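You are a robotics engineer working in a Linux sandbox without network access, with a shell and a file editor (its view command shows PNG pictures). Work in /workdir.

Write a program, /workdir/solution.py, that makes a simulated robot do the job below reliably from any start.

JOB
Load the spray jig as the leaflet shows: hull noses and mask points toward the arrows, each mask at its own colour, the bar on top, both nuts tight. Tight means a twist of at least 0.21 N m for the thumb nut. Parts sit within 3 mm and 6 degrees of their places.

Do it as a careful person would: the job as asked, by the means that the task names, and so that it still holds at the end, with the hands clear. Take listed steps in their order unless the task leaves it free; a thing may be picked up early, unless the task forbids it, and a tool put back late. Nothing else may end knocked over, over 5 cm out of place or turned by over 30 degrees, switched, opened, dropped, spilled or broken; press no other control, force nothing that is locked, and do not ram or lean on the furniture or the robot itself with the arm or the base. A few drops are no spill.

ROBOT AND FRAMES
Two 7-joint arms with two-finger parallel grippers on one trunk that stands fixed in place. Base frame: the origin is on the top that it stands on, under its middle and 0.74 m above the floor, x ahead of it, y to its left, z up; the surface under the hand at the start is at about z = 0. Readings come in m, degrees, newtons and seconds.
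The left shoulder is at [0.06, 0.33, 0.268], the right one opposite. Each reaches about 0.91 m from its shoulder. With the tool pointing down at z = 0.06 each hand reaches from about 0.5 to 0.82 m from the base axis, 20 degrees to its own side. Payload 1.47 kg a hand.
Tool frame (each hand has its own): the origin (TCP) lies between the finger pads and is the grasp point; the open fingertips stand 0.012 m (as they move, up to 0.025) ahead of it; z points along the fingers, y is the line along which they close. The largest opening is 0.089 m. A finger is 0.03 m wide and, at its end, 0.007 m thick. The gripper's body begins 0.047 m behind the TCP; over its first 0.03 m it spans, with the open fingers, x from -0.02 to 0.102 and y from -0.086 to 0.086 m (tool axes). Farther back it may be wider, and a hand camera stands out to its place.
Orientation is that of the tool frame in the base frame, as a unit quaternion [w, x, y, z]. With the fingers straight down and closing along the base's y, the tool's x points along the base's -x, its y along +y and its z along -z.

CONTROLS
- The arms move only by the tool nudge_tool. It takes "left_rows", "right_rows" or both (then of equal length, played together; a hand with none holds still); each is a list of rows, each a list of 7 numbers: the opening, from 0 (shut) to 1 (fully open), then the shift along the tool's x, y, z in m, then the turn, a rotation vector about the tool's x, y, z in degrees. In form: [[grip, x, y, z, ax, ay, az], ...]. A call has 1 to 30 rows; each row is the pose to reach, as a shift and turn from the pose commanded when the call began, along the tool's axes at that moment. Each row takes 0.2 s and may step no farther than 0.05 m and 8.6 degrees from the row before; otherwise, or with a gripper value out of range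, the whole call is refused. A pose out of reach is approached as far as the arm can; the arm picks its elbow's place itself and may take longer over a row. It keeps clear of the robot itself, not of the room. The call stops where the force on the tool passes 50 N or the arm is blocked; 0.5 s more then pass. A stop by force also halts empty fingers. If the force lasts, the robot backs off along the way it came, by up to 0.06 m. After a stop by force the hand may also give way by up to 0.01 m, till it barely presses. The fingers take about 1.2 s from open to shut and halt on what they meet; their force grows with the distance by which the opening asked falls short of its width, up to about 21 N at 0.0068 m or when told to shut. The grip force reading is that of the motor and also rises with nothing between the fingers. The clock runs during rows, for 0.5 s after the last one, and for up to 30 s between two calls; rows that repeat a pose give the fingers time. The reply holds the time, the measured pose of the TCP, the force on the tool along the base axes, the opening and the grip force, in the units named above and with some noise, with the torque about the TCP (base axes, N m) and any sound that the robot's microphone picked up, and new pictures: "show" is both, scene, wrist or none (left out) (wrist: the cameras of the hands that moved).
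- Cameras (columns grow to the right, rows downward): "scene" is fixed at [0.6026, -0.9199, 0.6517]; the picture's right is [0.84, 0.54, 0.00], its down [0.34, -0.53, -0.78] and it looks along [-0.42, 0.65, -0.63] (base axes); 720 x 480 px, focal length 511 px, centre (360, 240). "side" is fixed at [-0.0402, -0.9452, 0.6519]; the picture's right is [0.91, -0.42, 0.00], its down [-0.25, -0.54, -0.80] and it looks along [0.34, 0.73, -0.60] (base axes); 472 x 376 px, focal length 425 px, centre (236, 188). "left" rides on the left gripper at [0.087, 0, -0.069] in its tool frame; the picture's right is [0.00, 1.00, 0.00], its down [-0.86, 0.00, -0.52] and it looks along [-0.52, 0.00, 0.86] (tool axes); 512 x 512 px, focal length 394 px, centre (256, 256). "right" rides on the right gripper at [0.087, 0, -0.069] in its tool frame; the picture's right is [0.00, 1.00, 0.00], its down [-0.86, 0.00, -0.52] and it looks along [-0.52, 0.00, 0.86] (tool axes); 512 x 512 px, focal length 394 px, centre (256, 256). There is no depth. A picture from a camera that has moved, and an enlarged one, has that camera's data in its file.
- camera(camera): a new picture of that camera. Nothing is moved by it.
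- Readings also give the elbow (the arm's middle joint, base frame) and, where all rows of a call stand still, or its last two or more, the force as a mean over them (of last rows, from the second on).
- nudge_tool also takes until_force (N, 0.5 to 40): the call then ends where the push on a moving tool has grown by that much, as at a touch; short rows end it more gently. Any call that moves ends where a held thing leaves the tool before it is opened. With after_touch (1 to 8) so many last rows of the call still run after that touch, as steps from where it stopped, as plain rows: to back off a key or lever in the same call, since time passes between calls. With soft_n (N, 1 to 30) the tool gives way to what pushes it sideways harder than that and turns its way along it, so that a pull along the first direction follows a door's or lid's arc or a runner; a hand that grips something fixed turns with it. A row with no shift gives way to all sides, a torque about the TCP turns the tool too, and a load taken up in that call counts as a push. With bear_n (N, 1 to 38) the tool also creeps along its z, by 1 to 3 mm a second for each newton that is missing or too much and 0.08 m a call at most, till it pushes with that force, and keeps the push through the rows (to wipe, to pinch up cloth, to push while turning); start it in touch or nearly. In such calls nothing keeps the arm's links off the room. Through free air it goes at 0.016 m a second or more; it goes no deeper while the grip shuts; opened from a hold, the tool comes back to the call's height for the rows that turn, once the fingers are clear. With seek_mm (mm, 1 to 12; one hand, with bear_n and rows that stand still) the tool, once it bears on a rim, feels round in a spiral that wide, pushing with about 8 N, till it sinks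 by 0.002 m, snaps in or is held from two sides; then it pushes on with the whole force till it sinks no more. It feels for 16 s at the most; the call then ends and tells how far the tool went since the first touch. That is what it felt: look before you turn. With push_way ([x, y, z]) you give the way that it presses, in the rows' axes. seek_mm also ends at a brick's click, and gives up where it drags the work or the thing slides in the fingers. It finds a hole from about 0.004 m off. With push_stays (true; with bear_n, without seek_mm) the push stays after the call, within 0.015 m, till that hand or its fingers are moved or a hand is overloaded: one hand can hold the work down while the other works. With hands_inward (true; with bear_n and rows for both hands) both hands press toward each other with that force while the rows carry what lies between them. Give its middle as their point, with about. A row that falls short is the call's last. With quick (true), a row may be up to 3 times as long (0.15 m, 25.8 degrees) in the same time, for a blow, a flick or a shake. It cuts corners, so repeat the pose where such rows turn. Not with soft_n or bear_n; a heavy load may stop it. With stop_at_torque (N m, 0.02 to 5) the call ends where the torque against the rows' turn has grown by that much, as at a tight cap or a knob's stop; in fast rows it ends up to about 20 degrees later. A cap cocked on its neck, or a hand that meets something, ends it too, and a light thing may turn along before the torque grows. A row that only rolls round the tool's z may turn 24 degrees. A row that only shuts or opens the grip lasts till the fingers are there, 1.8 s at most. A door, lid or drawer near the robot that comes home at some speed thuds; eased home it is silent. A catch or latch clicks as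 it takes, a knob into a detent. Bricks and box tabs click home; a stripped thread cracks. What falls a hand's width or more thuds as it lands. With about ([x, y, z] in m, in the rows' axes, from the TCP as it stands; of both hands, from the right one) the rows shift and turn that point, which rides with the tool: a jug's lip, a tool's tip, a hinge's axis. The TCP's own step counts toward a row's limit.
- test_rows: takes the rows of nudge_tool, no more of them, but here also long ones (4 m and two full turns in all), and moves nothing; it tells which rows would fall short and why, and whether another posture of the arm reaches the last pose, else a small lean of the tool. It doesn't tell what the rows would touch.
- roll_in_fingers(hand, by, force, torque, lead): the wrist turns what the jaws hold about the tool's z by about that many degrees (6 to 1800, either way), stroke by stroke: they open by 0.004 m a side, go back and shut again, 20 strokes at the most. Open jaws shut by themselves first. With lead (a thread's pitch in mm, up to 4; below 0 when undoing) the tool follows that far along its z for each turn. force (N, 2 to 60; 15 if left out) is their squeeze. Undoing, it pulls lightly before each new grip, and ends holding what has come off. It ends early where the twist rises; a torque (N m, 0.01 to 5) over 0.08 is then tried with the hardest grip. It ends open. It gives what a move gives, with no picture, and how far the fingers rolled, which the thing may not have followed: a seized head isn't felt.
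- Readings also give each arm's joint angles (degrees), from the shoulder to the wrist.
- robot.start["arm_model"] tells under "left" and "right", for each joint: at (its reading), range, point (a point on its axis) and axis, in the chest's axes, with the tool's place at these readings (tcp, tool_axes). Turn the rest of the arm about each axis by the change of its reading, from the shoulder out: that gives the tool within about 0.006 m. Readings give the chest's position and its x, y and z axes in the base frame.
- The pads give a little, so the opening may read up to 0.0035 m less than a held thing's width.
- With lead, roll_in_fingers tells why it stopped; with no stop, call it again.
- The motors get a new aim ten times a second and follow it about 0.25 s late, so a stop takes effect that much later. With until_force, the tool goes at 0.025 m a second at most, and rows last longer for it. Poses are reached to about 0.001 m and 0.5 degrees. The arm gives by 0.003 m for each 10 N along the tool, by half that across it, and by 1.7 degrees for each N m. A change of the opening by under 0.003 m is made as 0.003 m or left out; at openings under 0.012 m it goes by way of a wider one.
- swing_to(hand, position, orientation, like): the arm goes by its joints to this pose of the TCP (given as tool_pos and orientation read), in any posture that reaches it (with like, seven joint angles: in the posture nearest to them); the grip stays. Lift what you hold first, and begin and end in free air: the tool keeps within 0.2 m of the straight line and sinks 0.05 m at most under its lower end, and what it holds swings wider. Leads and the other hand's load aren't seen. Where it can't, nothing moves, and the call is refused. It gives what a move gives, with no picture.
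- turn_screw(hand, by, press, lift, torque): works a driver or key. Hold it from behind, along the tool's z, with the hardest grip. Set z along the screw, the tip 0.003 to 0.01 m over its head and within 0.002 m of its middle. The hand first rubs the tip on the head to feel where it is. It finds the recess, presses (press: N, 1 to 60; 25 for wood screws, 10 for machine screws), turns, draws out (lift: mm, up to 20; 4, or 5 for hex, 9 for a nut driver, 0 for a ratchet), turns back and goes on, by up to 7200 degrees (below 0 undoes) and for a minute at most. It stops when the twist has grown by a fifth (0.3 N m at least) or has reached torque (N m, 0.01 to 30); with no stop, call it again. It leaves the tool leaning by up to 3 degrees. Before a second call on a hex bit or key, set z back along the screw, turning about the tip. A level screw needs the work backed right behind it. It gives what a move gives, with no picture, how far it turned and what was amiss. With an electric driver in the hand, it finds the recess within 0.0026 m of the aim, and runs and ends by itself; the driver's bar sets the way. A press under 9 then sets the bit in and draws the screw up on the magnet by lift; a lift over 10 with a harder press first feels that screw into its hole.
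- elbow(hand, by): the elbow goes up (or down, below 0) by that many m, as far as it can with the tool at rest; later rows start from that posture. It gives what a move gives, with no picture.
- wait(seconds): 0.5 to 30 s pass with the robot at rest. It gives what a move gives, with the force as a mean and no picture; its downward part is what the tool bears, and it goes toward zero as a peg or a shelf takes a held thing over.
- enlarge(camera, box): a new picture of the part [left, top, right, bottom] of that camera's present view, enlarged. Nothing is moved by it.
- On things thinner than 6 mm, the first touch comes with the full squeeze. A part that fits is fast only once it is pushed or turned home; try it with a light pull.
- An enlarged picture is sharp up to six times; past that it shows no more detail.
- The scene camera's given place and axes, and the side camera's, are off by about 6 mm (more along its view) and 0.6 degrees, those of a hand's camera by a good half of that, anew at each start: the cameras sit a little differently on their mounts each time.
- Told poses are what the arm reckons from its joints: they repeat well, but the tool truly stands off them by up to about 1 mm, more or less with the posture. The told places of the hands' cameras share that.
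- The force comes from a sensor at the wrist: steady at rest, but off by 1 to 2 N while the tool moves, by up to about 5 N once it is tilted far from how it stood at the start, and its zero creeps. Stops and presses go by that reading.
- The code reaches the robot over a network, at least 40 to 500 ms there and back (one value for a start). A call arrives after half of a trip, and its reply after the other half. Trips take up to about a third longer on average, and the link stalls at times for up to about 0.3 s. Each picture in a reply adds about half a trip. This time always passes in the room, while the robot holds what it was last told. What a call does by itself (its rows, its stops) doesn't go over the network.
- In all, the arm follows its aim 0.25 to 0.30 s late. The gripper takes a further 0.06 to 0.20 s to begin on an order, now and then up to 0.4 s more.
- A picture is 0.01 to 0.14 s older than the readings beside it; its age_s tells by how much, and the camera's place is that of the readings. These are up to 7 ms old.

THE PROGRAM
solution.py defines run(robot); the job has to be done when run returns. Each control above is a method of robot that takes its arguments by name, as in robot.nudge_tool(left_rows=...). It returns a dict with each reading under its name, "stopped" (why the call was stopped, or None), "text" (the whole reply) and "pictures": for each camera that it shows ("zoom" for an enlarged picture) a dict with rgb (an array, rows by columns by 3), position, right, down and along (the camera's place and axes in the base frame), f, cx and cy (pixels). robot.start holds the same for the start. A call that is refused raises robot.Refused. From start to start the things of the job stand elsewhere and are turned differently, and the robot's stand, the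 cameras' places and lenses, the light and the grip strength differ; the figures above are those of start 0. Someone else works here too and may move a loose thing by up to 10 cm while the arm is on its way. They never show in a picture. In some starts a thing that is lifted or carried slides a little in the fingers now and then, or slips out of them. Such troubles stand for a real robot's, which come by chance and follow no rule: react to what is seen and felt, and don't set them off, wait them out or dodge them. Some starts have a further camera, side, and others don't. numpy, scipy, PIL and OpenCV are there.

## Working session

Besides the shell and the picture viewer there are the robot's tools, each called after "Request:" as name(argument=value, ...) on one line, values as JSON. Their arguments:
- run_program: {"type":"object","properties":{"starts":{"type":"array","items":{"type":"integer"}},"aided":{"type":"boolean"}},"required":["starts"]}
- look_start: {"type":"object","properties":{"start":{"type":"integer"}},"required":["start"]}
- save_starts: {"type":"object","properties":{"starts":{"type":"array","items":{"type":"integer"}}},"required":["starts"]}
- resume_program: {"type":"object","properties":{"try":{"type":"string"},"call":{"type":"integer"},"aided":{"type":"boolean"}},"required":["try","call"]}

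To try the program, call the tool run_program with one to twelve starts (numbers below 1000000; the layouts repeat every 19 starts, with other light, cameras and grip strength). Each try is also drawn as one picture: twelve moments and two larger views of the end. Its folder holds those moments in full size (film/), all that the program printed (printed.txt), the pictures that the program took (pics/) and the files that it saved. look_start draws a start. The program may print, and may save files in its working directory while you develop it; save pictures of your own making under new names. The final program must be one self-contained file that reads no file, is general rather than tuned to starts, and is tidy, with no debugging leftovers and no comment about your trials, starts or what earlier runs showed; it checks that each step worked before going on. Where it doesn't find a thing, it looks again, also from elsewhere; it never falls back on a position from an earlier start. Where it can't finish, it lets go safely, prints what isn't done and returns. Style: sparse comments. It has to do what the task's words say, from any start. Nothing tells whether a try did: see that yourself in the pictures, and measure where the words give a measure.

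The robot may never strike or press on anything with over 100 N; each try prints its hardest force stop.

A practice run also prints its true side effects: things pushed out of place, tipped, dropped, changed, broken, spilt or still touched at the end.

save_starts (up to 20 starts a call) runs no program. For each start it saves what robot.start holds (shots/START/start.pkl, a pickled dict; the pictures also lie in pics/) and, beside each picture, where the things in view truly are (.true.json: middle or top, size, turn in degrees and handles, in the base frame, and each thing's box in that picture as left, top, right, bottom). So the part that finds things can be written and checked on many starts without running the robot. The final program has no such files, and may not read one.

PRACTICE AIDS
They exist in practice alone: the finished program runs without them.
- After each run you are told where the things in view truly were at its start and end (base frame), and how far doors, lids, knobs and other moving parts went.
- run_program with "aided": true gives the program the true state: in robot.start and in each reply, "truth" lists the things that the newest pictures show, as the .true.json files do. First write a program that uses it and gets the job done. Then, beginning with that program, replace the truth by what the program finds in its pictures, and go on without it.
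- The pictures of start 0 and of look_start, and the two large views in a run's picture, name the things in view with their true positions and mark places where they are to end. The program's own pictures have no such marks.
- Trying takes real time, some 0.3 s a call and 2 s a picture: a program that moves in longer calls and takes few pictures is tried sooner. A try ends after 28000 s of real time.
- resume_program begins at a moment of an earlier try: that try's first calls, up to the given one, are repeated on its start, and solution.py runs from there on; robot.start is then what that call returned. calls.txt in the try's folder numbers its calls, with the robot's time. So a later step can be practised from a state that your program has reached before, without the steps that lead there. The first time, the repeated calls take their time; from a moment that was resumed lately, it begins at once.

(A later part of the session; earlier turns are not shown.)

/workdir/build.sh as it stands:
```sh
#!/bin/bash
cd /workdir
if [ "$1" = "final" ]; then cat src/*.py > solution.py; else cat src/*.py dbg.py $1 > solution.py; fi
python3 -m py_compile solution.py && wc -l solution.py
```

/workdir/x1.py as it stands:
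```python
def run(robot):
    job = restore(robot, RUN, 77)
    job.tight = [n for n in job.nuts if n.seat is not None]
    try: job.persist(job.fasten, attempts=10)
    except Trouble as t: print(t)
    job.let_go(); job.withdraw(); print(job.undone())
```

Request:
resume_program(try="072_start203", call=380, aided=true)

```text
start 203: the program ran to its end; ended at 1118 s after 139 calls; force stops 0; side effects: none; picture: runs/073_start203/film.png
truly, at the start (base frame, m): spray jig middle [0.235, 0.068, 0.041], turned -99.0 degrees; plain sand casting middle [0.296, 0.321, 0.011], turned -87.0 degrees; green spray mask middle [0.293, -0.367, 0.015], turned 48.0 degrees; plain sand casting middle [0.299, 0.422, 0.011], turned 84.0 degrees; brown spray mask middle [0.351, -0.161, 0.015], turned -89.0 degrees; plain sand casting middle [0.374, 0.52, 0.011], turned -56.0 degrees; white spray mask middle [0.202, -0.235, 0.015], turned 91.0 degrees; clamp bar middle [0.396, 0.16, 0.006], turned 91.0 degrees; thumb nut middle [0.397, 0.374, 0.008], turned 47.0 degrees; thumb nut middle [0.395, -0.232, 0.008], turned -53.0 degrees; white paint jar middle [0.656, -0.39, 0.036], turned -74.0 degrees; brown paint jar middle [0.668, -0.315, 0.036], turned -88.0 degrees; green paint jar middle [0.656, -0.24, 0.036], turned -102.0 degrees; spray jig leaflet middle [0.59, 0.096, 0.133], turned -99.0 degrees
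truly, at the end (base frame, m): spray jig middle [0.235, 0.069, 0.041], turned -99.0 degrees; plain sand casting middle [0.244, 0.067, 0.025], turned -99.0 degrees; green spray mask middle [0.255, 0.157, 0.042], turned -99.0 degrees; plain sand casting middle [0.258, 0.156, 0.025], turned -99.0 degrees; brown spray mask middle [0.24, 0.067, 0.042], turned -99.0 degrees; plain sand casting middle [0.23, -0.022, 0.025], turned -99.0 degrees; white spray mask middle [0.227, -0.021, 0.042], turned -99.0 degrees; clamp bar middle [0.241, 0.068, 0.063], turned 81.0 degrees; thumb nut middle [0.262, 0.214, 0.076], turned 25.0 degrees; thumb nut middle [0.217, -0.079, 0.076], turned 83.0 degrees
fasten: the nut had to be laid anew
fasten: the nut had to be laid anew
[]
```

```bash
cd /workdir; cut -c1-190 runs/073_start203/log.txt | head -90
```

```text
#0 t=719 load  
#0 t=719 find  
#10 t=737 plan nut 
#10 t=737 relay nut 
#10 t=737 plan nut 
#10 t=737 pluck nut 
#10 t=737 inspect nut 
      v005 see_loose tumbled nut 0.94/89 moved [ 8.3 -3.5 14.9] [-83.5 -41.7  42.2] err [-7.6  1.3 19.9] [-69.   70.2 -68.8]
   #23 feel -> -0.1 mm (0.0s)
#25 t=768 convey left tumbled nut 
#28 t=774 put_down left tumbled nut 
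   #31 t=782 nudge_tool: stopped in row 28 (left hand): touch
   #31 feel -> 6.4 mm (0.0s)
>>> fasten: the nut had to be laid anew
#33 t=785 load  
#33 t=785 inspect tumbled nut 
      v006 see_loose tumbled nut 0.90/89 moved [ 1.1 -1.   2.4] [  4.2 -17.   -0.7] err [-6.6  0.8 19.8] [-67.9  64.5 -69.8]
#38 t=796 turn_over tumbled nut 
#38 t=796 plan tumbled nut 
#38 t=796 pluck tumbled nut 
   #46 feel -> 0.3 mm (0.0s)
#48 t=820 convey right tumbled nut 
#51 t=827 put_down right tumbled nut 
   #54 t=835 nudge_tool: stopped in row 28 (right hand): touch
   #54 feel -> 6.6 mm (0.0s)
>>> fasten: the nut had to be laid anew
#56 t=837 load  
#56 t=837 inspect tumbled nut 
      v007 see_loose nut 0.97/8 moved [ -0.9   0.3 -10. ] [37.   0.3 -0.1] err [-0.8  0.4  0. ] [ -0.   -0.  -16.6]
#60 t=847 plan nut 
   #60 plan -> right 4.4 grip [ 0.   0.  27.1] yaw 60 goal 2 (2.3s)
#60 t=847 take nut 
      v008 see_loose nut 0.97/8 moved [ 1.5 -0.3 -0. ] [ 0.  0. -0.] err [ 0.5 -0.3  0. ] [  0.    0.  -16.6]
   #71 feel -> -0.3 mm (0.0s)
      v010 see_held nut 1.00/1 moved [-0.  -0.2  0.5] [ 0.5 -0.2 -0. ] err [ 1.1 -1.   0.6] [  0.2  -0.2 -16.3]
#76 t=873 convey right nut 
#77 t=876 insert right nut 
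      v011 see_held nut 1.00/1 moved [-0.1 -0.1 -0.1] [ 0.   0.1 -0. ] err [ 0.9 -0.4 -0.4] [ -0.    0.1 -16.2]
      v011 see_jig jig 0.67/8 moved [-0.1 -0.2 -0.1] [0.  0.  0.2] err [-0.3  0.1  0.6] [0.  0.  0.2]
      v011 see_stud jig 0.88/15 moved [-0.8 -0.2 -0. ] [0. 0. 0.] err [-1.2 -0.1  0.6] [0.  0.  0.2]
      v012 see_held nut 1.00/1 moved [-0.1 -0.1 -0.1] [-0.1  0.1 -0. ] err [ 0.6 -0.1  0.4] [ -0.    0.2 -16.7]
   #87 t=887 nudge_tool: stopped in row 7 (right hand): touch
   #87 feel -> 8.5 mm (0.0s)
   #89 t=889 nudge_tool: stopped in row 4 (right hand): touch
   #89 feel -> 9.4 mm (0.0s)
   #91 t=893 nudge_tool: the right tool went since the first touch: [-0.0007, -0.0009, -0.0051] | stopped in row 3 (right hand): it sank and bears again, or is held from two sides; the comma
   #91 seek -> 5.0 mm (0.0s)
      v012 check_seat nut 0.00/0 moved [0. 0. 0.] [0. 0. 0.] err [1.5 0.7 0.6] [  0.    0.  -15.8]
#92 t=894 tighten nut 
      v013 see_jig jig 0.70/1 moved [ 0.7  0.2 -0.2] [ 0.   0.  -0.1] err [-0.5  0.1  0.4] [0.  0.  0.1]
      v013 see_nut nut 1.00/2 moved [-0.7 -0.6 -0.6] [ 0.   0.  -0.1] err [ 0.7  0.3 -0. ] [  0.    0.  -15.9]
   #97 feel -> 0.1 mm (0.0s)
   #103 t=938 roll_in_fingers: fingers rolled: 540.0 | strokes: 4
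   #103 roll -> left [  0. -25.  -0.  75.   0. 100.  -0.] right [  7. -34.  54. 159.  38.  49. 164.] (0.0s)
   #108 t=977 roll_in_fingers: fingers rolled: 540.0 | strokes: 4
   #108 roll -> left [  0. -25.  -0.  75.   0. 100.  -0.] right [  7. -35.  56. 160.  39.  48. 164.] (0.0s)
   #116 t=1020 roll_in_fingers: fingers rolled: 540.0 | strokes: 4
   #116 roll -> left [  0. -25.  -0.  75.   0. 100.  -0.] right [  7. -34.  56. 160.  38.  48. 164.] (0.0s)
   #124 t=1063 roll_in_fingers: fingers rolled: 540.0 | strokes: 4
   #124 roll -> left [  0. -25.  -0.  75.   0. 100.  -0.] right [  6. -34.  56. 160.  39.  47. 164.] (0.0s)
   #128 t=1094 roll_in_fingers: fingers rolled: 59.0 | strokes: 4 | stopped: the twist at the wrist rose to the torque asked for
   #128 roll -> left [  0. -25.  -0.  75.   0. 100.  -0.] right [ 26. -24.  36. 161.  21.  41.  67.] (0.0s)
   #135 t=1111 roll_in_fingers: fingers rolled: 120.0 | strokes: 2
   #135 roll -> left [  0. -25.  -0.  75.   0. 100.  -0.] right [ 16. -27.  45. 160.  28.  43. 112.] (0.0s)
      v014 see_jig jig 0.79/1 moved [-0.9  0.6  0.2] [ 0.   0.  -0.1] err [-1.6  1.   0.6] [0. 0. 0.]
      v014 see_nut nut 0.93/2 moved [ 0.2 -0.4 -6.6] [ 0.   0.  -0.1] err [0.8 0.1 0.3] [ 0.  0. -2.]
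>>> []
```

```bash
cd /workdir; (cat x_resume.py x1.py; echo "RUN='072_start201'") > x2.py; ./build.sh x2.py
```

```text
2208 solution.py
```

Request:
resume_program(try="072_start201", call=379, aided=true)

```text
start 201: the program ran to its end; ended at 1278 s after 143 calls; force stops 0; side effects: none; picture: runs/074_start201/film.png
truly, at the start (base frame, m): spray jig middle [0.284, 0.174, 0.041], turned -94.0 degrees; plain sand casting middle [0.46, 0.542, 0.011], turned -121.0 degrees; green spray mask middle [0.309, -0.285, 0.015], turned -132.0 degrees; plain sand casting middle [0.312, 0.435, 0.011], turned -121.0 degrees; brown spray mask middle [0.286, -0.056, 0.015], turned -80.0 degrees; plain sand casting middle [0.172, 0.441, 0.011], turned -53.0 degrees; white spray mask middle [0.352, -0.156, 0.015], turned 71.0 degrees; clamp bar middle [0.487, 0.159, 0.006], turned -90.0 degrees; thumb nut middle [0.435, 0.441, 0.008], turned -55.0 degrees; thumb nut middle [0.424, -0.031, 0.008], turned -123.0 degrees; spray jig leaflet middle [0.622, 0.187, 0.133], turned -90.0 degrees; green paint jar middle [0.656, -0.14, 0.036], turned -102.0 degrees; brown paint jar middle [0.668, -0.215, 0.036], turned -88.0 degrees; white paint jar middle [0.656, -0.29, 0.036], turned -74.0 degrees
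truly, at the end (base frame, m): spray jig middle [0.284, 0.174, 0.041], turned -94.0 degrees; plain sand casting middle [0.287, 0.083, 0.025], turned -94.0 degrees; green spray mask middle [0.295, 0.264, 0.042], turned -94.0 degrees; plain sand casting middle [0.293, 0.173, 0.025], turned -94.0 degrees; brown spray mask middle [0.289, 0.174, 0.042], turned -94.0 degrees; plain sand casting middle [0.299, 0.263, 0.025], turned -94.0 degrees; white spray mask middle [0.283, 0.084, 0.042], turned -93.0 degrees; clamp bar middle [0.29, 0.174, 0.063], turned -94.0 degrees; thumb nut middle [0.279, 0.026, 0.076], turned -166.0 degrees; thumb nut middle [0.299, 0.321, 0.076], turned 29.0 degrees
fasten: the upturned nut had to be slid clear
fasten: the nut had to be laid anew
fasten: the nut had to be turned over
[]
```

```bash
cd /workdir; cut -c1-170 runs/074_start201/log.txt | head -48; ./build.sh x_toss.py
```

```text
#0 t=864 load  
#0 t=864 find  
#10 t=883 plan nut 
#10 t=883 relay nut 
#10 t=883 plan nut 
#10 t=883 pluck nut 
#10 t=883 inspect nut 
      v005 see_loose upturned nut 0.80/14 moved [1.3 4.7 0. ] [ 0.  0. -0.] err [-0.4  0.1  0. ] [ -0.   0. 135.]
#14 t=891 drag upturned nut 
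      v006 see_loose upturned nut 0.81/14 moved [ 0.1 -0.2  0. ] [-0. -0.  0.] err [-0.2  0.3  0. ] [  0.  -0. 135.]
   #21 t=905 nudge_tool: stopped in row 6 (left hand): touch
   #21 feel -> 4.1 mm (0.0s)
>>> fasten: the upturned nut had to be slid clear
#23 t=910 load  
#23 t=910 turn_over upturned nut 
#23 t=910 plan upturned nut 
#23 t=910 pluck upturned nut 
#23 t=910 inspect upturned nut 
      v007 see_loose upturned nut 0.83/14 moved [ 2.1  9.9 -0. ] [ 0.  0. -0.] err [-0.1 -0.4  0. ] [  0.  -0. 135.]
   #32 feel -> 0.0 mm (0.0s)
#34 t=929 convey left tumbled nut 
#35 t=932 put_down left tumbled nut 
   #38 t=941 nudge_tool: stopped in row 28 (left hand): touch
   #38 feel -> 5.6 mm (0.0s)
>>> fasten: the nut had to be laid anew
#40 t=944 load  
#40 t=944 inspect tumbled nut 
      v008 see_loose upturned nut 0.90/8 moved [ 0.5  0.4 15. ] [179.8   0.4  -0.1] err [-0.1  0.7  0. ] [  0.   -0.  134.5]
#42 t=948 turn_over upturned nut 
#42 t=948 plan upturned nut 
   #42 plan -> left 2.0 grip [ 0.   0.  35.7] yaw 0 goal 0 (0.1s)
#42 t=948 take upturned nut 
      v009 see_loose upturned nut 0.89/8 moved [-0.   0.2  0. ] [0. 0. 0.] err [-0.2  0.5  0. ] [ -0.   -0.  134.5]
   #49 feel -> -0.1 mm (0.0s)
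   #65 feel -> -0.1 mm (0.0s)
>>> fasten: the nut had to be turned over
#69 t=998 put_down right nut 
#71 t=1000 convey right nut 
   #75 t=1014 nudge_tool: stopped in row 28 (right hand): touch
   #75 feel -> 5.5 mm (0.0s)
#77 t=1017 load  
#77 t=1017 plan nut 
   #77 plan -> left 4.1 grip [ 0.   0.  27.1] yaw 0 goal 2 (2.0s)
#77 t=1017 take nut 
      v011 see_loose nut 0.97/8 moved [ 1.5 -0.7  0. ] [-0. -0. -0.] err [ 0.9 -0.2  0. ] [-0. -0. 45.]
   #87 feel -> 0.3 mm (0.0s)
      v013 see_held nut 0.98/1 moved [-0.1 -0.  -0.2] [ 0.  -0.2  0. ] err [-0.2  0.7 -0. ] [ 0.3 -0.1 45.3]
#92 t=1043 convey left nut 
2198 solution.py
```

Request:
run_program(starts=[200,201,202,203,204,206,207,208], aided=true)

```text
start 200: the program ran to its end; ended at 1473 s after 765 calls; force stops 0; side effects: none; picture: runs/075_start200/film.png
truly, at the start (base frame, m): spray jig middle [0.312, 0.03, 0.041], turned -90.0 degrees; plain sand casting middle [0.352, 0.24, 0.011], turned 95.0 degrees; green spray mask middle [0.456, -0.343, 0.015], turned 129.0 degrees; plain sand casting middle [0.316, 0.338, 0.011], turned -139.0 degrees; brown spray mask middle [0.25, -0.197, 0.015], turned -102.0 degrees; plain sand casting middle [0.529, 0.376, 0.011], turned 111.0 degrees; white spray mask middle [0.299, -0.323, 0.015], turned 112.0 degrees; clamp bar middle [0.433, -0.033, 0.006], turned -94.0 degrees; thumb nut middle [0.466, 0.203, 0.008], turned 53.0 degrees; thumb nut middle [0.508, -0.229, 0.008], turned 105.0 degrees; white paint jar middle [0.656, -0.44, 0.036], turned -74.0 degrees; brown paint jar middle [0.668, -0.365, 0.036], turned -88.0 degrees; green paint jar middle [0.656, -0.29, 0.036], turned -102.0 degrees; spray jig leaflet middle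 [0.615, 0.03, 0.133], turned -90.0 degrees
truly, at the end (base frame, m): 
ROUND 0 picked up after 37 s
ROUND 1 picked up after 53 s
load: the nut had to be laid anew
load: the nut had to be turned over
letting go: swing_to was refused: it found no way there; nothing moved
letting go: swing_to was refused: it found no way there; nothing moved
load: the nut had to be laid anew
ROUND 2 picked up after 213 s
load: the upturned nut lies otherwise than planned for
load: the fingers didn't get down to the upturned nut
load: the fingers didn't get down to the upturned nut
load: the fingers didn't get down to the upturned nut
load: the fingers didn't get down to the upturned nut
load: swing_to was refused: it found no way there; nothing moved
load: the upturned nut lies otherwise than planned for
load: swing_to was refused: it found no way there; nothing moved
load: swing_to was refused: it found no way there; nothing moved
load: the fingers didn't get down to the upturned nut
load: swing_to was refused: it found no way there; nothing moved
load: the upturned nut lies otherwise than planned for
ROUND 3 FAILED [(array([317., 178.,  76.]), 0), (array([312., 246., 112.]), 25)]
fasten: the fingers didn't get down to the upturned nut
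fasten: the fingers didn't get down to the upturned nut
fasten: swing_to was refused: it found no way there; nothing moved
fasten: the fingers didn't get down to the upturned nut
fasten: the fingers didn't get down to the upturned nut
fasten: swing_to was refused: it found no way there; nothing moved
fasten: the upturned nut lies otherwise than planned for
fasten: swing_to was refused: it found no way there; nothing moved
fasten: the fingers didn't get down to the upturned nut
fasten: the fingers didn't get down to the upturned nut
fasten: the fingers didn't get down to the upturned nut
fasten: the upturned nut lies otherwise than planned for
Giving up fasten failed 12 times
undone ['upturned nut not in place']

start 201: the program ran to its end; ended at 2214 s after 992 calls; force stops 0; side effects: none; picture: runs/075_start201/film.png
truly, at the start (base frame, m): spray jig middle [0.284, 0.174, 0.041], turned -94.0 degrees; plain sand casting middle [0.46, 0.542, 0.011], turned -121.0 degrees; green spray mask middle [0.309, -0.285, 0.015], turned -132.0 degrees; plain sand casting middle [0.312, 0.435, 0.011], turned -121.0 degrees; brown spray mask middle [0.286, -0.056, 0.015], turned -80.0 degrees; plain sand casting middle [0.172, 0.441, 0.011], turned -53.0 degrees; white spray mask middle [0.352, -0.156, 0.015], turned 71.0 degrees; clamp bar middle [0.487, 0.159, 0.006], turned -90.0 degrees; thumb nut middle [0.435, 0.441, 0.008], turned -55.0 degrees; thumb nut middle [0.424, -0.031, 0.008], turned -123.0 degrees; spray jig leaflet middle [0.622, 0.187, 0.133], turned -90.0 degrees; green paint jar middle [0.656, -0.14, 0.036], turned -102.0 degrees; brown paint jar middle [0.668, -0.215, 0.036], turned -88.0 degrees; white paint jar middle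 [0.656, -0.29, 0.036], turned -74.0 degrees
truly, at the end (base frame, m): spray jig middle [0.284, 0.174, 0.041], turned -94.0 degrees; plain sand casting middle [0.287, 0.084, 0.025], turned -93.0 degrees; green spray mask middle [0.294, 0.264, 0.042], turned -94.0 degrees; plain sand casting middle [0.293, 0.173, 0.025], turned -95.0 degrees; brown spray mask middle [0.29, 0.173, 0.042], turned -96.0 degrees; plain sand casting middle [0.298, 0.263, 0.025], turned -94.0 degrees; white spray mask middle [0.283, 0.084, 0.042], turned -93.0 degrees; clamp bar middle [0.289, 0.174, 0.063], turned -94.0 degrees; thumb nut middle [0.279, 0.026, 0.076], turned -163.0 degrees; thumb nut middle [0.298, 0.321, 0.076], turned -66.0 degrees
ROUND 0 picked up after 35 s
load: the nut had to be laid anew
load: the nut had to be turned over
letting go: swing_to was refused: it found no way there; nothing moved
letting go: swing_to was refused: it found no way there; nothing moved
load: the nut isn't where it was
load: the nut had to be laid anew
load: the nut had to be laid anew
ROUND 1 picked up after 414 s
load: the upturned nut lies otherwise than planned for
load: the nut had to be turned over
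ROUND 2 picked up after 128 s
load: the upturned nut lies otherwise than planned for
load: the nut had to be turned over
ROUND 3 picked up after 124 s
load: the nut had to be laid anew
load: the nut had to be laid anew
ROUND 4 picked up after 158 s
load: the upturned nut lies otherwise than planned for
load: the nut had to be turned over
ROUND 5 picked up after 161 s
ROUND 6 picked up after 64 s
load: the upturned nut lies otherwise than planned for
load: the nut had to be turned over
ROUND 7 picked up after 140 s
undone []

start 202: the program ran to its end; ended at 2252 s after 974 calls; force stops 0; side effects: none; picture: runs/075_start202/film.png
truly, at the start (base frame, m): spray jig middle [0.312, 0.18, 0.041], turned -90.0 degrees; plain sand casting middle [0.219, 0.428, 0.011], turned -11.0 degrees; green spray mask middle [0.459, -0.307, 0.015], turned 130.0 degrees; plain sand casting middle [0.483, 0.531, 0.011], turned -51.0 degrees; brown spray mask middle [0.255, -0.051, 0.015], turned 87.0 degrees; plain sand casting middle [0.336, 0.555, 0.011], turned -90.0 degrees; white spray mask middle [0.365, -0.169, 0.015], turned 91.0 degrees; clamp bar middle [0.441, 0.18, 0.006], turned -90.0 degrees; thumb nut middle [0.336, 0.441, 0.008], turned -161.0 degrees; thumb nut middle [0.575, -0.058, 0.008], turned -115.0 degrees; spray jig leaflet middle [0.591, 0.211, 0.133], turned -83.0 degrees; green paint jar middle [0.656, -0.14, 0.036], turned -102.0 degrees; brown paint jar middle [0.668, -0.215, 0.036], turned -88.0 degrees; white paint jar middle [0.656, -0.29, 0.036], turned -74.0 degrees
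truly, at the end (base frame, m): spray jig middle [0.312, 0.18, 0.041], turned -90.0 degrees; plain sand casting middle [0.321, 0.271, 0.025], turned -91.0 degrees; green spray mask middle [0.317, 0.271, 0.042], turned -90.0 degrees; plain sand casting middle [0.322, 0.09, 0.025], turned -90.0 degrees; brown spray mask middle [0.318, 0.18, 0.042], turned -90.0 degrees; plain sand casting middle [0.322, 0.18, 0.025], turned -90.0 degrees; white spray mask middle [0.318, 0.091, 0.042], turned -90.0 degrees; clamp bar middle [0.318, 0.18, 0.063], turned -90.0 degrees; thumb nut middle [0.317, 0.328, 0.076], turned 167.0 degrees; thumb nut middle [0.317, 0.032, 0.076], turned 0.0 degrees
ROUND 0 picked up after 38 s
load: the upturned nut lies otherwise than planned for
load: the nut had to be turned over
ROUND 1 picked up after 134 s
load: the upturned nut lies otherwise than planned for
load: the nut had to be turned over
ROUND 2 picked up after 149 s
load: the upturned nut lies otherwise than planned for
load: the nut had to be turned over
ROUND 3 picked up after 146 s
load: the upturned nut lies otherwise than planned for
load: the nut had to be turned over
ROUND 4 picked up after 127 s
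ROUND 5 picked up after 57 s
load: the nut had to be laid anew
ROUND 6 picked up after 222 s
load: the upturned nut lies otherwise than planned for
load: the nut had to be turned over
ROUND 7 picked up after 157 s
fasten: the nut had to be laid anew
fasten: the nut had to be laid anew
undone []

start 203: the program ran to its end; ended at 1910 s after 1060 calls; force stops 0; side effects: none; picture: runs/075_start203/film.png
truly, at the start (base frame, m): spray jig middle [0.235, 0.068, 0.041], turned -99.0 degrees; plain sand casting middle [0.296, 0.321, 0.011], turned -87.0 degrees; green spray mask middle [0.293, -0.367, 0.015], turned 48.0 degrees; plain sand casting middle [0.299, 0.422, 0.011], turned 84.0 degrees; brown spray mask middle [0.351, -0.161, 0.015], turned -89.0 degrees; plain sand casting middle [0.374, 0.52, 0.011], turned -56.0 degrees; white spray mask middle [0.202, -0.235, 0.015], turned 91.0 degrees; clamp bar middle [0.396, 0.16, 0.006], turned 91.0 degrees; thumb nut middle [0.397, 0.374, 0.008], turned 47.0 degrees; thumb nut middle [0.395, -0.232, 0.008], turned -53.0 degrees; white paint jar middle [0.656, -0.39, 0.036], turned -74.0 degrees; brown paint jar middle [0.668, -0.315, 0.036], turned -88.0 degrees; green paint jar middle [0.656, -0.24, 0.036], turned -102.0 degrees; spray jig leaflet middle [0.59, 0.096, 0.133], turned -99.0 degrees
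truly, at the end (base frame, m): spray jig middle [0.235, 0.068, 0.041], turned -99.0 degrees; plain sand casting middle [0.244, 0.067, 0.025], turned -99.0 degrees; green spray mask middle [0.254, 0.157, 0.042], turned -99.0 degrees; plain sand casting middle [0.259, 0.156, 0.025], turned -99.0 degrees; brown spray mask middle [0.241, 0.068, 0.042], turned -99.0 degrees; plain sand casting middle [0.23, -0.022, 0.025], turned -99.0 degrees; white spray mask middle [0.227, -0.022, 0.042], turned -99.0 degrees; clamp bar middle [0.241, 0.067, 0.063], turned 81.0 degrees; thumb nut middle [0.263, 0.214, 0.076], turned 24.0 degrees; thumb nut middle [0.132, 0.288, 0.008], turned 118.0 degrees
ROUND 0 picked up after 33 s
load: the nut had to be laid anew
load: the nut had to be laid anew
ROUND 1 picked up after 148 s
load: the upturned nut lies otherwise than planned for
load: the nut had to be turned over
ROUND 2 picked up after 120 s
ROUND 3 picked up after 52 s
ROUND 4 picked up after 54 s
load: swing_to was refused: it found no way there; nothing moved
load: swing_to was refused: it found no way there; nothing moved
load: swing_to was refused: it found no way there; nothing moved
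load: swing_to was refused: it found no way there; nothing moved
load: swing_to was refused: it found no way there; nothing moved
load: swing_to was refused: it found no way there; nothing moved
load: swing_to was refused: it found no way there; nothing moved
load: swing_to was refused: it found no way there; nothing moved
load: swing_to was refused: it found no way there; nothing moved
load: swing_to was refused: it found no way there; nothing moved
load: swing_to was refused: it found no way there; nothing moved
load: swing_to was refused: it found no way there; nothing moved
ROUND 5 FAILED [(array([263., 214.,  76.]), 0), (array([132., 288.,   8.]), 180)]
fasten: swing_to was refused: it found no way there; nothing moved
fasten: swing_to was refused: it found no way there; nothing moved
fasten: swing_to was refused: it found no way there; nothing moved
fasten: swing_to was refused: it found no way there; nothing moved
fasten: swing_to was refused: it found no way there; nothing moved
fasten: swing_to was refused: it found no way there; nothing moved
fasten: swing_to was refused: it found no way there; nothing moved
fasten: swing_to was refused: it found no way there; nothing moved
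fasten: swing_to was refused: it found no way there; nothing moved
fasten: swing_to was refused: it found no way there; nothing moved
fasten: swing_to was refused: it found no way there; nothing moved
fasten: no free way for the right arm
Giving up fasten failed 12 times
undone ['nut not in place']

start 204: the program ran to its end; ended at 1813 s after 872 calls; force stops 0; side effects: none; picture: runs/075_start204/film.png
truly, at the start (base frame, m): spray jig middle [0.262, 0.18, 0.041], turned -90.0 degrees; plain sand casting middle [0.435, 0.578, 0.011], turned -156.0 degrees; green spray mask middle [0.416, -0.302, 0.015], turned -21.0 degrees; plain sand casting middle [0.077, 0.473, 0.011], turned 52.0 degrees; brown spray mask middle [0.162, -0.049, 0.015], turned -91.0 degrees; plain sand casting middle [0.276, 0.505, 0.011], turned 144.0 degrees; white spray mask middle [0.381, -0.165, 0.015], turned 62.0 degrees; clamp bar middle [0.372, 0.159, 0.006], turned -91.0 degrees; thumb nut middle [0.387, 0.42, 0.008], turned 145.0 degrees; thumb nut middle [0.437, -0.071, 0.008], turned 110.0 degrees; spray jig leaflet middle [0.545, 0.195, 0.133], turned -90.0 degrees; green paint jar middle [0.606, -0.14, 0.036], turned -102.0 degrees; brown paint jar middle [0.618, -0.215, 0.036], turned -88.0 degrees; white paint jar middle [0.606, -0.29, 0.036], turned -74.0 degrees
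truly, at the end (base frame, m): spray jig middle [0.262, 0.18, 0.041], turned -90.0 degrees; plain sand casting middle [0.271, 0.27, 0.025], turned -90.0 degrees; green spray mask middle [0.267, 0.27, 0.042], turned -90.0 degrees; plain sand casting middle [0.272, 0.18, 0.025], turned -90.0 degrees; brown spray mask middle [0.267, 0.179, 0.042], turned -90.0 degrees; plain sand casting middle [0.271, 0.09, 0.025], turned -90.0 degrees; white spray mask middle [0.267, 0.09, 0.042], turned -90.0 degrees; clamp bar middle [0.266, 0.181, 0.063], turned -90.0 degrees; thumb nut middle [0.267, 0.032, 0.076], turned 42.0 degrees; thumb nut middle [0.267, 0.328, 0.076], turned -94.0 degrees
load: the hull has been moved
ROUND 0 picked up after 40 s
ROUND 1 picked up after 57 s
load: the upturned nut lies otherwise than planned for
load: the nut had to be turned over
ROUND 2 picked up after 116 s
ROUND 3 picked up after 51 s
ROUND 4 picked up after 48 s
load: the tumbled nut lies otherwise than planned for
load: the tumbled nut had to be slid clear
load: the nut had to be laid anew
load: the nut had to be turned over
ROUND 5 picked up after 271 s
load: the upturned nut lies otherwise than planned for
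load: the nut had to be turned over
ROUND 6 picked up after 120 s
ROUND 7 picked up after 54 s
fasten: the upturned nut lies otherwise than planned for
fasten: the nut had to be turned over
undone []

start 206: the program ran to its end; ended at 1987 s after 1011 calls; force stops 0; side effects: none; picture: runs/075_start206/film.png
truly, at the start (base frame, m): spray jig middle [0.312, 0.18, 0.041], turned -90.0 degrees; plain sand casting middle [0.186, 0.42, 0.011], turned -68.0 degrees; green spray mask middle [0.439, -0.244, 0.015], turned -91.0 degrees; plain sand casting middle [0.526, 0.504, 0.011], turned 179.0 degrees; brown spray mask middle [0.187, -0.054, 0.015], turned 95.0 degrees; plain sand casting middle [0.321, 0.527, 0.011], turned 4.0 degrees; white spray mask middle [0.209, -0.15, 0.015], turned 90.0 degrees; clamp bar middle [0.438, 0.171, 0.006], turned -95.0 degrees; thumb nut middle [0.382, 0.404, 0.008], turned -167.0 degrees; thumb nut middle [0.403, -0.179, 0.008], turned -5.0 degrees; spray jig leaflet middle [0.613, 0.181, 0.133], turned -90.0 degrees; green paint jar middle [0.656, -0.14, 0.036], turned -102.0 degrees; brown paint jar middle [0.668, -0.215, 0.036], turned -88.0 degrees; white paint jar middle [0.656, -0.29, 0.036], turned -74.0 degrees
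truly, at the end (base frame, m): spray jig middle [0.312, 0.18, 0.041], turned -90.0 degrees; plain sand casting middle [0.321, 0.271, 0.025], turned -90.0 degrees; green spray mask middle [0.317, 0.271, 0.042], turned -90.0 degrees; plain sand casting middle [0.32, 0.09, 0.025], turned -90.0 degrees; brown spray mask middle [0.318, 0.181, 0.042], turned -92.0 degrees; plain sand casting middle [0.322, 0.18, 0.025], turned -91.0 degrees; white spray mask middle [0.317, 0.09, 0.042], turned -90.0 degrees; clamp bar middle [0.317, 0.18, 0.063], turned -90.0 degrees; thumb nut middle [0.316, 0.032, 0.076], turned 90.0 degrees; thumb nut middle [0.096, 0.256, 0.008], turned -80.0 degrees
ROUND 0 picked up after 33 s
load: the nut had to be laid anew
load: the nut had to be laid anew
ROUND 1 picked up after 167 s
ROUND 2 picked up after 62 s
load: the nut had to be laid anew
ROUND 3 picked up after 186 s
load: swing_to was refused: it found no way there; nothing moved
load: swing_to was refused: it found no way there; nothing moved
load: swing_to was refused: it found no way there; nothing moved
load: swing_to was refused: it found no way there; nothing moved
load: swing_to was refused: it found no way there; nothing moved
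load: swing_to was refused: it found no way there; nothing moved
load: swing_to was refused: it found no way there; nothing moved
load: swing_to was refused: it found no way there; nothing moved
load: swing_to was refused: it found no way there; nothing moved
load: swing_to was refused: it found no way there; nothing moved
load: swing_to was refused: it found no way there; nothing moved
load: swing_to was refused: it found no way there; nothing moved
ROUND 4 FAILED [(array([316.,  32.,  76.]), 0), (array([ 96., 256.,   8.]), 180)]
fasten: swing_to was refused: it found no way there; nothing moved
fasten: swing_to was refused: it found no way there; nothing moved
fasten: swing_to was refused: it found no way there; nothing moved
fasten: swing_to was refused: it found no way there; nothing moved
fasten: swing_to was refused: it found no way there; nothing moved
fasten: swing_to was refused: it found no way there; nothing moved
fasten: swing_to was refused: it found no way there; nothing moved
fasten: no free way for the right arm
fasten: swing_to was refused: it found no way there; nothing moved
fasten: swing_to was refused: it found no way there; nothing moved
fasten: swing_to was refused: it found no way there; nothing moved
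fasten: swing_to was refused: it found no way there; nothing moved
Giving up fasten failed 12 times
undone ['tumbled nut not in place']

start 207: the program ran to its end; ended at 2913 s after 1244 calls; force stops 0; side effects: none; picture: runs/075_start207/film.png
truly, at the start (base frame, m): spray jig middle [0.262, 0.18, 0.041], turned -90.0 degrees; plain sand casting middle [0.47, 0.471, 0.011], turned 110.0 degrees; green spray mask middle [0.28, -0.273, 0.015], turned -1.0 degrees; brown spray mask middle [0.331, -0.047, 0.015], turned -84.0 degrees; plain sand casting middle [0.215, 0.699, 0.011], turned -132.0 degrees; white spray mask middle [0.241, -0.126, 0.015], turned 91.0 degrees; clamp bar middle [0.403, 0.202, 0.006], turned -87.0 degrees; thumb nut middle [0.26, 0.396, 0.008], turned 109.0 degrees; thumb nut middle [0.442, -0.133, 0.008], turned 169.0 degrees; spray jig leaflet middle [0.549, 0.181, 0.133], turned -86.0 degrees; green paint jar middle [0.606, -0.14, 0.036], turned -102.0 degrees; brown paint jar middle [0.618, -0.215, 0.036], turned -88.0 degrees; white paint jar middle [0.606, -0.29, 0.036], turned -74.0 degrees
truly, at the end (base frame, m): spray jig middle [0.262, 0.18, 0.041], turned -90.0 degrees; plain sand casting middle [0.272, 0.27, 0.025], turned -90.0 degrees; green spray mask middle [0.267, 0.27, 0.042], turned -90.0 degrees; plain sand casting middle [0.27, 0.18, 0.025], turned -90.0 degrees; brown spray mask middle [0.266, 0.18, 0.042], turned -90.0 degrees; plain sand casting middle [0.271, 0.09, 0.025], turned -90.0 degrees; white spray mask middle [0.267, 0.091, 0.042], turned -90.0 degrees; clamp bar middle [0.267, 0.179, 0.063], turned -90.0 degrees; thumb nut middle [0.267, 0.328, 0.076],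 turned 95.0 degrees; thumb nut middle [0.245, 0.192, 0.052], turned -72.0 degrees
ROUND 0 picked up after 45 s
load: the upturned nut lies otherwise than planned for
load: the nut had to be turned over
ROUND 1 picked up after 152 s
ROUND 2 picked up after 63 s
ROUND 3 picked up after 54 s
load: the upturned nut isn't where it was
load: the upturned nut lies otherwise than planned for
load: the upturned nut isn't where it was
load: the upturned nut lies otherwise than planned for
load: the nut had to be turned over
ROUND 4 picked up after 253 s
load: the nut had to be laid anew
load: the nut had to be turned over
ROUND 5 picked up after 189 s
load: the upturned nut lies otherwise than planned for
load: the nut had to be turned over
ROUND 6 picked up after 150 s
load: the nut had to be laid anew
load: the nut had to be laid anew
ROUND 7 picked up after 235 s
fasten: the upturned nut lies otherwise than planned for
fasten: the nut had to be turned over
letting go: swing_to was refused: it found no way there; nothing moved
letting go: swing_to was refused: it found no way there; nothing moved
fasten: the nut isn't where it was
fasten: the nut isn't in sight
fasten: the nut isn't in sight
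fasten: the nut isn't in sight
fasten: the nut isn't in sight
fasten: the nut isn't in sight
fasten: the nut isn't in sight
fasten: the nut isn't in sight
fasten: the nut isn't in sight
fasten: the nut isn't in sight
Giving up fasten failed 12 times
undone ['nut not in place']

start 208: the program ran to its end; ended at 1933 s after 967 calls; force stops 0; side effects: none; picture: runs/075_start208/film.png
truly, at the start (base frame, m): spray jig middle [0.312, 0.13, 0.041], turned -90.0 degrees; plain sand casting middle [0.388, 0.364, 0.011], turned 86.0 degrees; green spray mask middle [0.301, -0.368, 0.015], turned -12.0 degrees; plain sand casting middle [0.159, 0.405, 0.011], turned -81.0 degrees; brown spray mask middle [0.339, -0.123, 0.015], turned -103.0 degrees; plain sand casting middle [0.331, 0.557, 0.011], turned -31.0 degrees; white spray mask middle [0.502, -0.235, 0.015], turned -104.0 degrees; clamp bar middle [0.437, 0.05, 0.006], turned -89.0 degrees; thumb nut middle [0.423, 0.451, 0.008], turned -122.0 degrees; thumb nut middle [0.506, -0.119, 0.008], turned 172.0 degrees; spray jig leaflet middle [0.615, 0.13, 0.133], turned -90.0 degrees; green paint jar middle [0.656, -0.19, 0.036], turned -102.0 degrees; brown paint jar middle [0.668, -0.265, 0.036], turned -88.0 degrees; white paint jar middle [0.656, -0.34, 0.036], turned -74.0 degrees
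truly, at the end (base frame, m): spray jig middle [0.312, 0.13, 0.041], turned -90.0 degrees; plain sand casting middle [0.321, 0.131, 0.025], turned -90.0 degrees; green spray mask middle [0.318, 0.221, 0.042], turned -90.0 degrees; plain sand casting middle [0.322, 0.221, 0.025], turned -90.0 degrees; brown spray mask middle [0.317, 0.131, 0.042], turned -90.0 degrees; plain sand casting middle [0.321, 0.04, 0.025], turned -90.0 degrees; white spray mask middle [0.317, 0.04, 0.042], turned -90.0 degrees; clamp bar middle [0.317, 0.13, 0.063], turned -90.0 degrees; thumb nut middle [0.317, 0.278, 0.076], turned -135.0 degrees; thumb nut middle [0.317, -0.018, 0.076], turned 109.0 degrees
load: the hull has shifted in the fingers
load: the hull has shifted in the fingers
ROUND 0 picked up after 34 s
load: the upturned nut lies otherwise than planned for
load: the nut had to be turned over
ROUND 1 picked up after 124 s
load: the upturned nut lies otherwise than planned for
load: the nut had to be turned over
ROUND 2 picked up after 124 s
ROUND 3 picked up after 47 s
load: the tumbled nut had to be slid clear
ROUND 4 picked up after 92 s
load: the tumbled nut lies otherwise than planned for
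load: the nut had to be laid anew
ROUND 5 picked up after 154 s
load: the nut had to be laid anew
load: the nut had to be turned over
ROUND 6 picked up after 141 s
load: the tumbled nut lies otherwise than planned for
load: the nut had to be laid anew
ROUND 7 picked up after 151 s
fasten: the nut had to be laid anew
fasten: the nut had to be turned over
undone []
```

```bash
cd /workdir; cp final_v3.py solution.py; ls runs | tail -9; for s in 200 201 207; do echo "== $s"; grep -n -B14 -A12 -m1 "letting go: swing_to" runs/075_start$s/log.txt | cut -d- -f2- | cut -c1-200; done
```

```text
074_start201
075_start200
075_start201
075_start202
075_start203
075_start204
075_start206
075_start207
075_start208
== 200
   #405 feel -> 0.4 mm (0.0s)
>>> load: the nut had to be turned over
#409 t=854 put_down right nut 
#411 t=856 convey right nut 
   #412 REFUSED swing_to was refused: it found no way there; nothing moved
   #412 POSTURE right from [ 99. -58. -75. 156.  81.  28. 123.] asked [ 98.  22. -68. 121.  26.  53. 105.] got [ 99. -58. -75. 156.  81.  28. 123.]
   #413 REFUSED swing_to was refused: it found no way there; nothing moved
   #413 POSTURE right from [ 99. -58. -75. 156.  81.  28. 123.] asked [104.  -7. -47.  79.  -5. 106. 159.] got [ 99. -58. -75. 156.  81.  28. 123.]
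   #414 REFUSED swing_to was refused: it found no way there; nothing moved
   #414 POSTURE right from [ 99. -58. -75. 156.  81.  28. 123.] asked [102.   8. -75. 105.   9.  73. 112.] got [ 99. -58. -75. 156.  81.  28. 123.]
   #415 REFUSED swing_to was refused: it found no way there; nothing moved
   #415 POSTURE right from [ 99. -58. -75. 156.  81.  28. 123.] asked [ 93.  21. -90. 107.  22.  74. 116.] got [ 99. -58. -75. 156.  81.  28. 123.]
   #416 REFUSED swing_to was refused: it found no way there; nothing moved
   #416 POSTURE right from [ 99. -58. -75. 156.  81.  28. 123.] asked [106.   7. -99.  68.   7. 113. 113.] got [ 99. -58. -75. 156.  81.  28. 123.]
216:>>> letting go: swing_to was refused: it found no way there; nothing moved
#416 t=856 put_down right nut 
#418 t=860 convey right nut 
   #419 REFUSED swing_to was refused: it found no way there; nothing moved
   #419 POSTURE right from [ 99. -58. -75. 156.  81.  28. 123.] asked [ 98.  22. -68. 121.  26.  53. 105.] got [ 99. -58. -75. 156.  81.  28. 123.]
   #420 REFUSED swing_to was refused: it found no way there; nothing moved
   #420 POSTURE right from [ 99. -58. -75. 156.  81.  28. 123.] asked [104.  15. -75. 104.  15.  73. 133.] got [ 99. -58. -75. 156.  81.  28. 123.]
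   #421 REFUSED swing_to was refused: it found no way there; nothing moved
   #421 POSTURE right from [ 99. -58. -75. 156.  81.  28. 123.] asked [111.  26. -67.  91.  24.  79. 117.] got [ 99. -58. -75. 156.  81.  28. 123.]
   #424 REFUSED swing_to was refused: it found no way there; nothing moved
   #424 POSTURE right from [105. -23. -45. 122. 164. -75. 162.] asked [101.  -0. -56. 122.  95. -11. 134.] got [105. -23. -45. 122. 164. -75. 162.]
>>> letting go: swing_to was refused: it found no way there; nothing moved
#424 t=864 put_down right nut 
== 201
   #408 feel -> 0.5 mm (0.0s)
>>> load: the nut had to be turned over
#412 t=938 put_down left nut 
#414 t=940 convey left nut 
   #415 REFUSED swing_to was refused: it found no way there; nothing moved
   #415 POSTURE left from [104. -75. -77. 158.  65.  13. -18.] asked [ 93.  17. -49. 119.  16.  51. -55.] got [104. -75. -77. 158.  65.  13. -18.]
   #416 REFUSED swing_to was refused: it found no way there; nothing moved
   #416 POSTURE left from [104. -75. -77. 158.  65.  13. -18.] asked [ 85.   1. -86. 106.   1.  74. -68.] got [104. -75. -77. 158.  65.  13. -18.]
   #417 REFUSED swing_to was refused: it found no way there; nothing moved
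   #417 POSTURE left from [104. -75. -77. 158.  65.  13. -18.] asked [ 84.  11. -74. 106.  12.  72. -52.] got [104. -75. -77. 158.  65.  13. -18.]
   #418 REFUSED swing_to was refused: it found no way there; nothing moved
   #418 POSTURE left from [104. -75. -77. 158.  65.  13. -18.] asked [107.  -1. -60. 110.  -1.  70. -44.] got [104. -75. -77. 158.  65.  13. -18.]
   #419 REFUSED swing_to was refused: it found no way there; nothing moved
   #419 POSTURE left from [104. -75. -77. 158.  65.  13. -18.] asked [ 98. -11. -38.  93.  -7.  96. -54.] got [104. -75. -77. 158.  65.  13. -18.]
200:>>> letting go: swing_to was refused: it found no way there; nothing moved
#419 t=940 put_down left nut 
#421 t=944 convey left nut 
   #422 REFUSED swing_to was refused: it found no way there; nothing moved
   #422 POSTURE left from [104. -75. -77. 158.  65.  13. -18.] asked [ 93.  17. -49. 119.  16.  51. -55.] got [104. -75. -77. 158.  65.  13. -18.]
   #423 REFUSED swing_to was refused: it found no way there; nothing moved
   #423 POSTURE left from [104. -75. -77. 158.  65.  13. -18.] asked [100. -52. -60. 136. 113. -38.  -3.] got [104. -75. -77. 158.  65.  13. -18.]
   #424 REFUSED swing_to was refused: it found no way there; nothing moved
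   #424 POSTURE left from [104. -75. -77. 158.  65.  13. -18.] asked [107.  10. -54. 102.   9.  72. -27.] got [104. -75. -77. 158.  65.  13. -18.]
   #425 REFUSED swing_to was refused: it found no way there; nothing moved
   #425 POSTURE left from [104. -75. -77. 158.  65.  13. -18.] asked [104.   4. -41. 102.   3.  75. -45.] got [104. -75. -77. 158.  65.  13. -18.]
   #426 REFUSED swing_to was refused: it found no way there; nothing moved
   #426 POSTURE left from [104. -75. -77. 158.  65.  13. -18.] asked [ 99.  -0. -63.  91.  -0.  89. -25.] got [104. -75. -77. 158.  65.  13. -18.]
== 207
   #877 feel -> 0.0 mm (0.0s)
>>> fasten: the nut had to be turned over
#881 t=2003 put_down left nut 
#883 t=2005 convey left nut 
   #884 REFUSED swing_to was refused: it found no way there; nothing moved
   #884 POSTURE left from [103. -74. -77. 157.  67.  14. -49.] asked [ 93.  22. -48. 113.  20.  54. -55.] got [103. -74. -77. 157.  67.  14. -49.]
   #885 REFUSED swing_to was refused: it found no way there; nothing moved
   #885 POSTURE left from [103. -74. -77. 157.  67.  14. -49.] asked [106.   2. -60. 109.   2.  70. -48.] got [103. -74. -77. 157.  67.  14. -49.]
   #886 REFUSED swing_to was refused: it found no way there; nothing moved
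   #886 POSTURE left from [103. -74. -77. 157.  67.  14. -49.] asked [ 98.  -7. -44.  94.  -5.  91. -54.] got [103. -74. -77. 157.  67.  14. -49.]
   #887 REFUSED swing_to was refused: it found no way there; nothing moved
   #887 POSTURE left from [103. -74. -77. 157.  67.  14. -49.] asked [100. -51. -59. 135. 114. -38. -31.] got [103. -74. -77. 157.  67.  14. -49.]
   #888 REFUSED swing_to was refused: it found no way there; nothing moved
   #888 POSTURE left from [103. -74. -77. 157.  67.  14. -49.] asked [106.  14. -57. 100.  12.  73. -35.] got [103. -74. -77. 157.  67.  14. -49.]
423:>>> letting go: swing_to was refused: it found no way there; nothing moved
#888 t=2005 put_down left nut 
#890 t=2010 convey left nut 
   #891 REFUSED swing_to was refused: it found no way there; nothing moved
   #891 POSTURE left from [103. -74. -77. 157.  67.  14. -49.] asked [ 93.  22. -48. 113.  20.  54. -55.] got [103. -74. -77. 157.  67.  14. -49.]
   #892 REFUSED swing_to was refused: it found no way there; nothing moved
   #892 POSTURE left from [103. -74. -77. 157.  67.  14. -49.] asked [104.   7. -45.  98.   5.  78. -52.] got [103. -74. -77. 157.  67.  14. -49.]
   #895 REFUSED swing_to was refused: it found no way there; nothing moved
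   #895 POSTURE left from [115. -36. -45. 118. 156. -89. -81.] asked [105.  -8. -47. 116.  87. -18. -68.] got [115. -36. -45. 118. 156. -89. -81.]
>>> letting go: swing_to was refused: it found no way there; nothing moved
#895 t=2015 put_down left nut 
   #898 t=2028 nudge_tool: stopped in row 11 (left hand): touch
   #898 feel -> 74.5 mm (0.0s)
```

```bash
cd /workdir; sed -n '/ROUND 2 picked/,$p' runs/075_start200/log.txt | cut -c1-190 | head -40; echo ======; grep -n "TOSSED" runs/075_start200/log.txt | cut -c1-200
```

```text
>>> ROUND 2 picked up after 213 s
#471 t=963 load  {'attempt': 0}
#471 t=963 find  
#480 t=977 plan nut 
#480 t=977 relay nut 
#480 t=977 plan nut 
   #480 plan -> left 16.6 grip [ 0.   0.  27.1] yaw 0 goal 9 (2.6s)
#480 t=977 take nut 
   #482 REFUSED swing_to was refused: it found no way there; nothing moved
   #482 POSTURE left from [  1. -25.  -0.  75.  -0. 100.   0.] asked [ 63. -38. -21. 120.  72.  19. -32.] got [  1. -25.  -0.  75.  -0. 100.   0.]
   #484 POSTURE left from [ 12. -33.  -7.  86.  24.  77.  -8.] asked [ 69. -42. -24. 126.  84.   7. -37.] got [118. -63. -34. 117.  91. -34. -69.]
      v094 see_loose upturned nut 0.86/14 moved [-4.8  0.8  0. ] [ 0. -0. -0.] err [-153.7 -110.3  -69. ] [ 0. -0. 50.]
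>>> load: the upturned nut lies otherwise than planned for
#487 t=1001 load  {'attempt': 1}
#487 t=1001 turn_over upturned nut 
#487 t=1001 plan upturned nut 
   #487 plan -> left 13.4 grip [ 0.   0.  35.7] yaw 0 goal 0 (0.5s)
#487 t=1001 take upturned nut 
      v095 see_loose upturned nut 0.90/14 moved [ 0.   0.3 -0. ] [-0.  0.  0.] err [-153.9 -110.1  -69. ] [ 0. -0. 50.]
   #496 t=1014 nudge_tool: left hand out of reach, approached as far as the arm can: row 7 (row 7: the arm would meet the robot's body; short by 0.006 m and 0.0 degrees)
   #496 feel -> 14.5 mm (0.0s)
>>> load: the fingers didn't get down to the upturned nut
#497 t=1015 load  {'attempt': 2}
#497 t=1015 turn_over upturned nut 
#497 t=1015 plan upturned nut 
   #497 plan -> left 14.7 grip [ 0.   0.  35.7] yaw 180 goal 0 (0.9s)
#497 t=1015 take upturned nut 
      v097 see_loose upturned nut 0.83/14 moved [-0.3  0.2  0. ] [0. 0. 0.] err [-154.3 -110.2  -69. ] [-0.  0. 50.]
   #507 t=1032 nudge_tool: left hand out of reach, approached as far as the arm can: row 6 (row 6: the arm would meet the robot's body; short by 0.004 m and 0.0 degrees)
   #507 feel -> 14.6 mm (0.0s)
>>> load: the fingers didn't get down to the upturned nut
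#508 t=1034 load  {'attempt': 3}
#508 t=1034 turn_over upturned nut 
#508 t=1034 plan upturned nut 
   #508 plan -> left 18.2 grip [ 0.   0.  35.7] yaw 180 goal 0 (0.7s)
#508 t=1034 take upturned nut 
      v099 see_loose upturned nut 0.86/14 moved [-0.  -0.3  0. ] [-0. -0. -0.] err [-154.1 -110.4  -69. ] [-0.  0. 50.]
   #516 t=1046 nudge_tool: left hand out of reach, approached as far as the arm can: row 7 (row 7: the arm would meet the robot's body; short by 0.005 m and 0.0 degrees)
   #516 feel -> 14.1 mm (0.0s)
>>> load: the fingers didn't get down to the upturned nut
======
164:TOSSED leaflet [485. 139.] pitch -36 [(array([317., 178.,  76.]), 0), (array([482.,  86.,   8.]), 0)]
177:TOSSED jig [429. -15.] pitch -25 [(array([317., 178.,  76.]), 0), (array([403., -30.,  15.]), 144)]
258:TOSSED open [313. 246.] pitch -25 [(array([317., 178.,  76.]), 0), (array([312., 246., 112.]), 25)]
```

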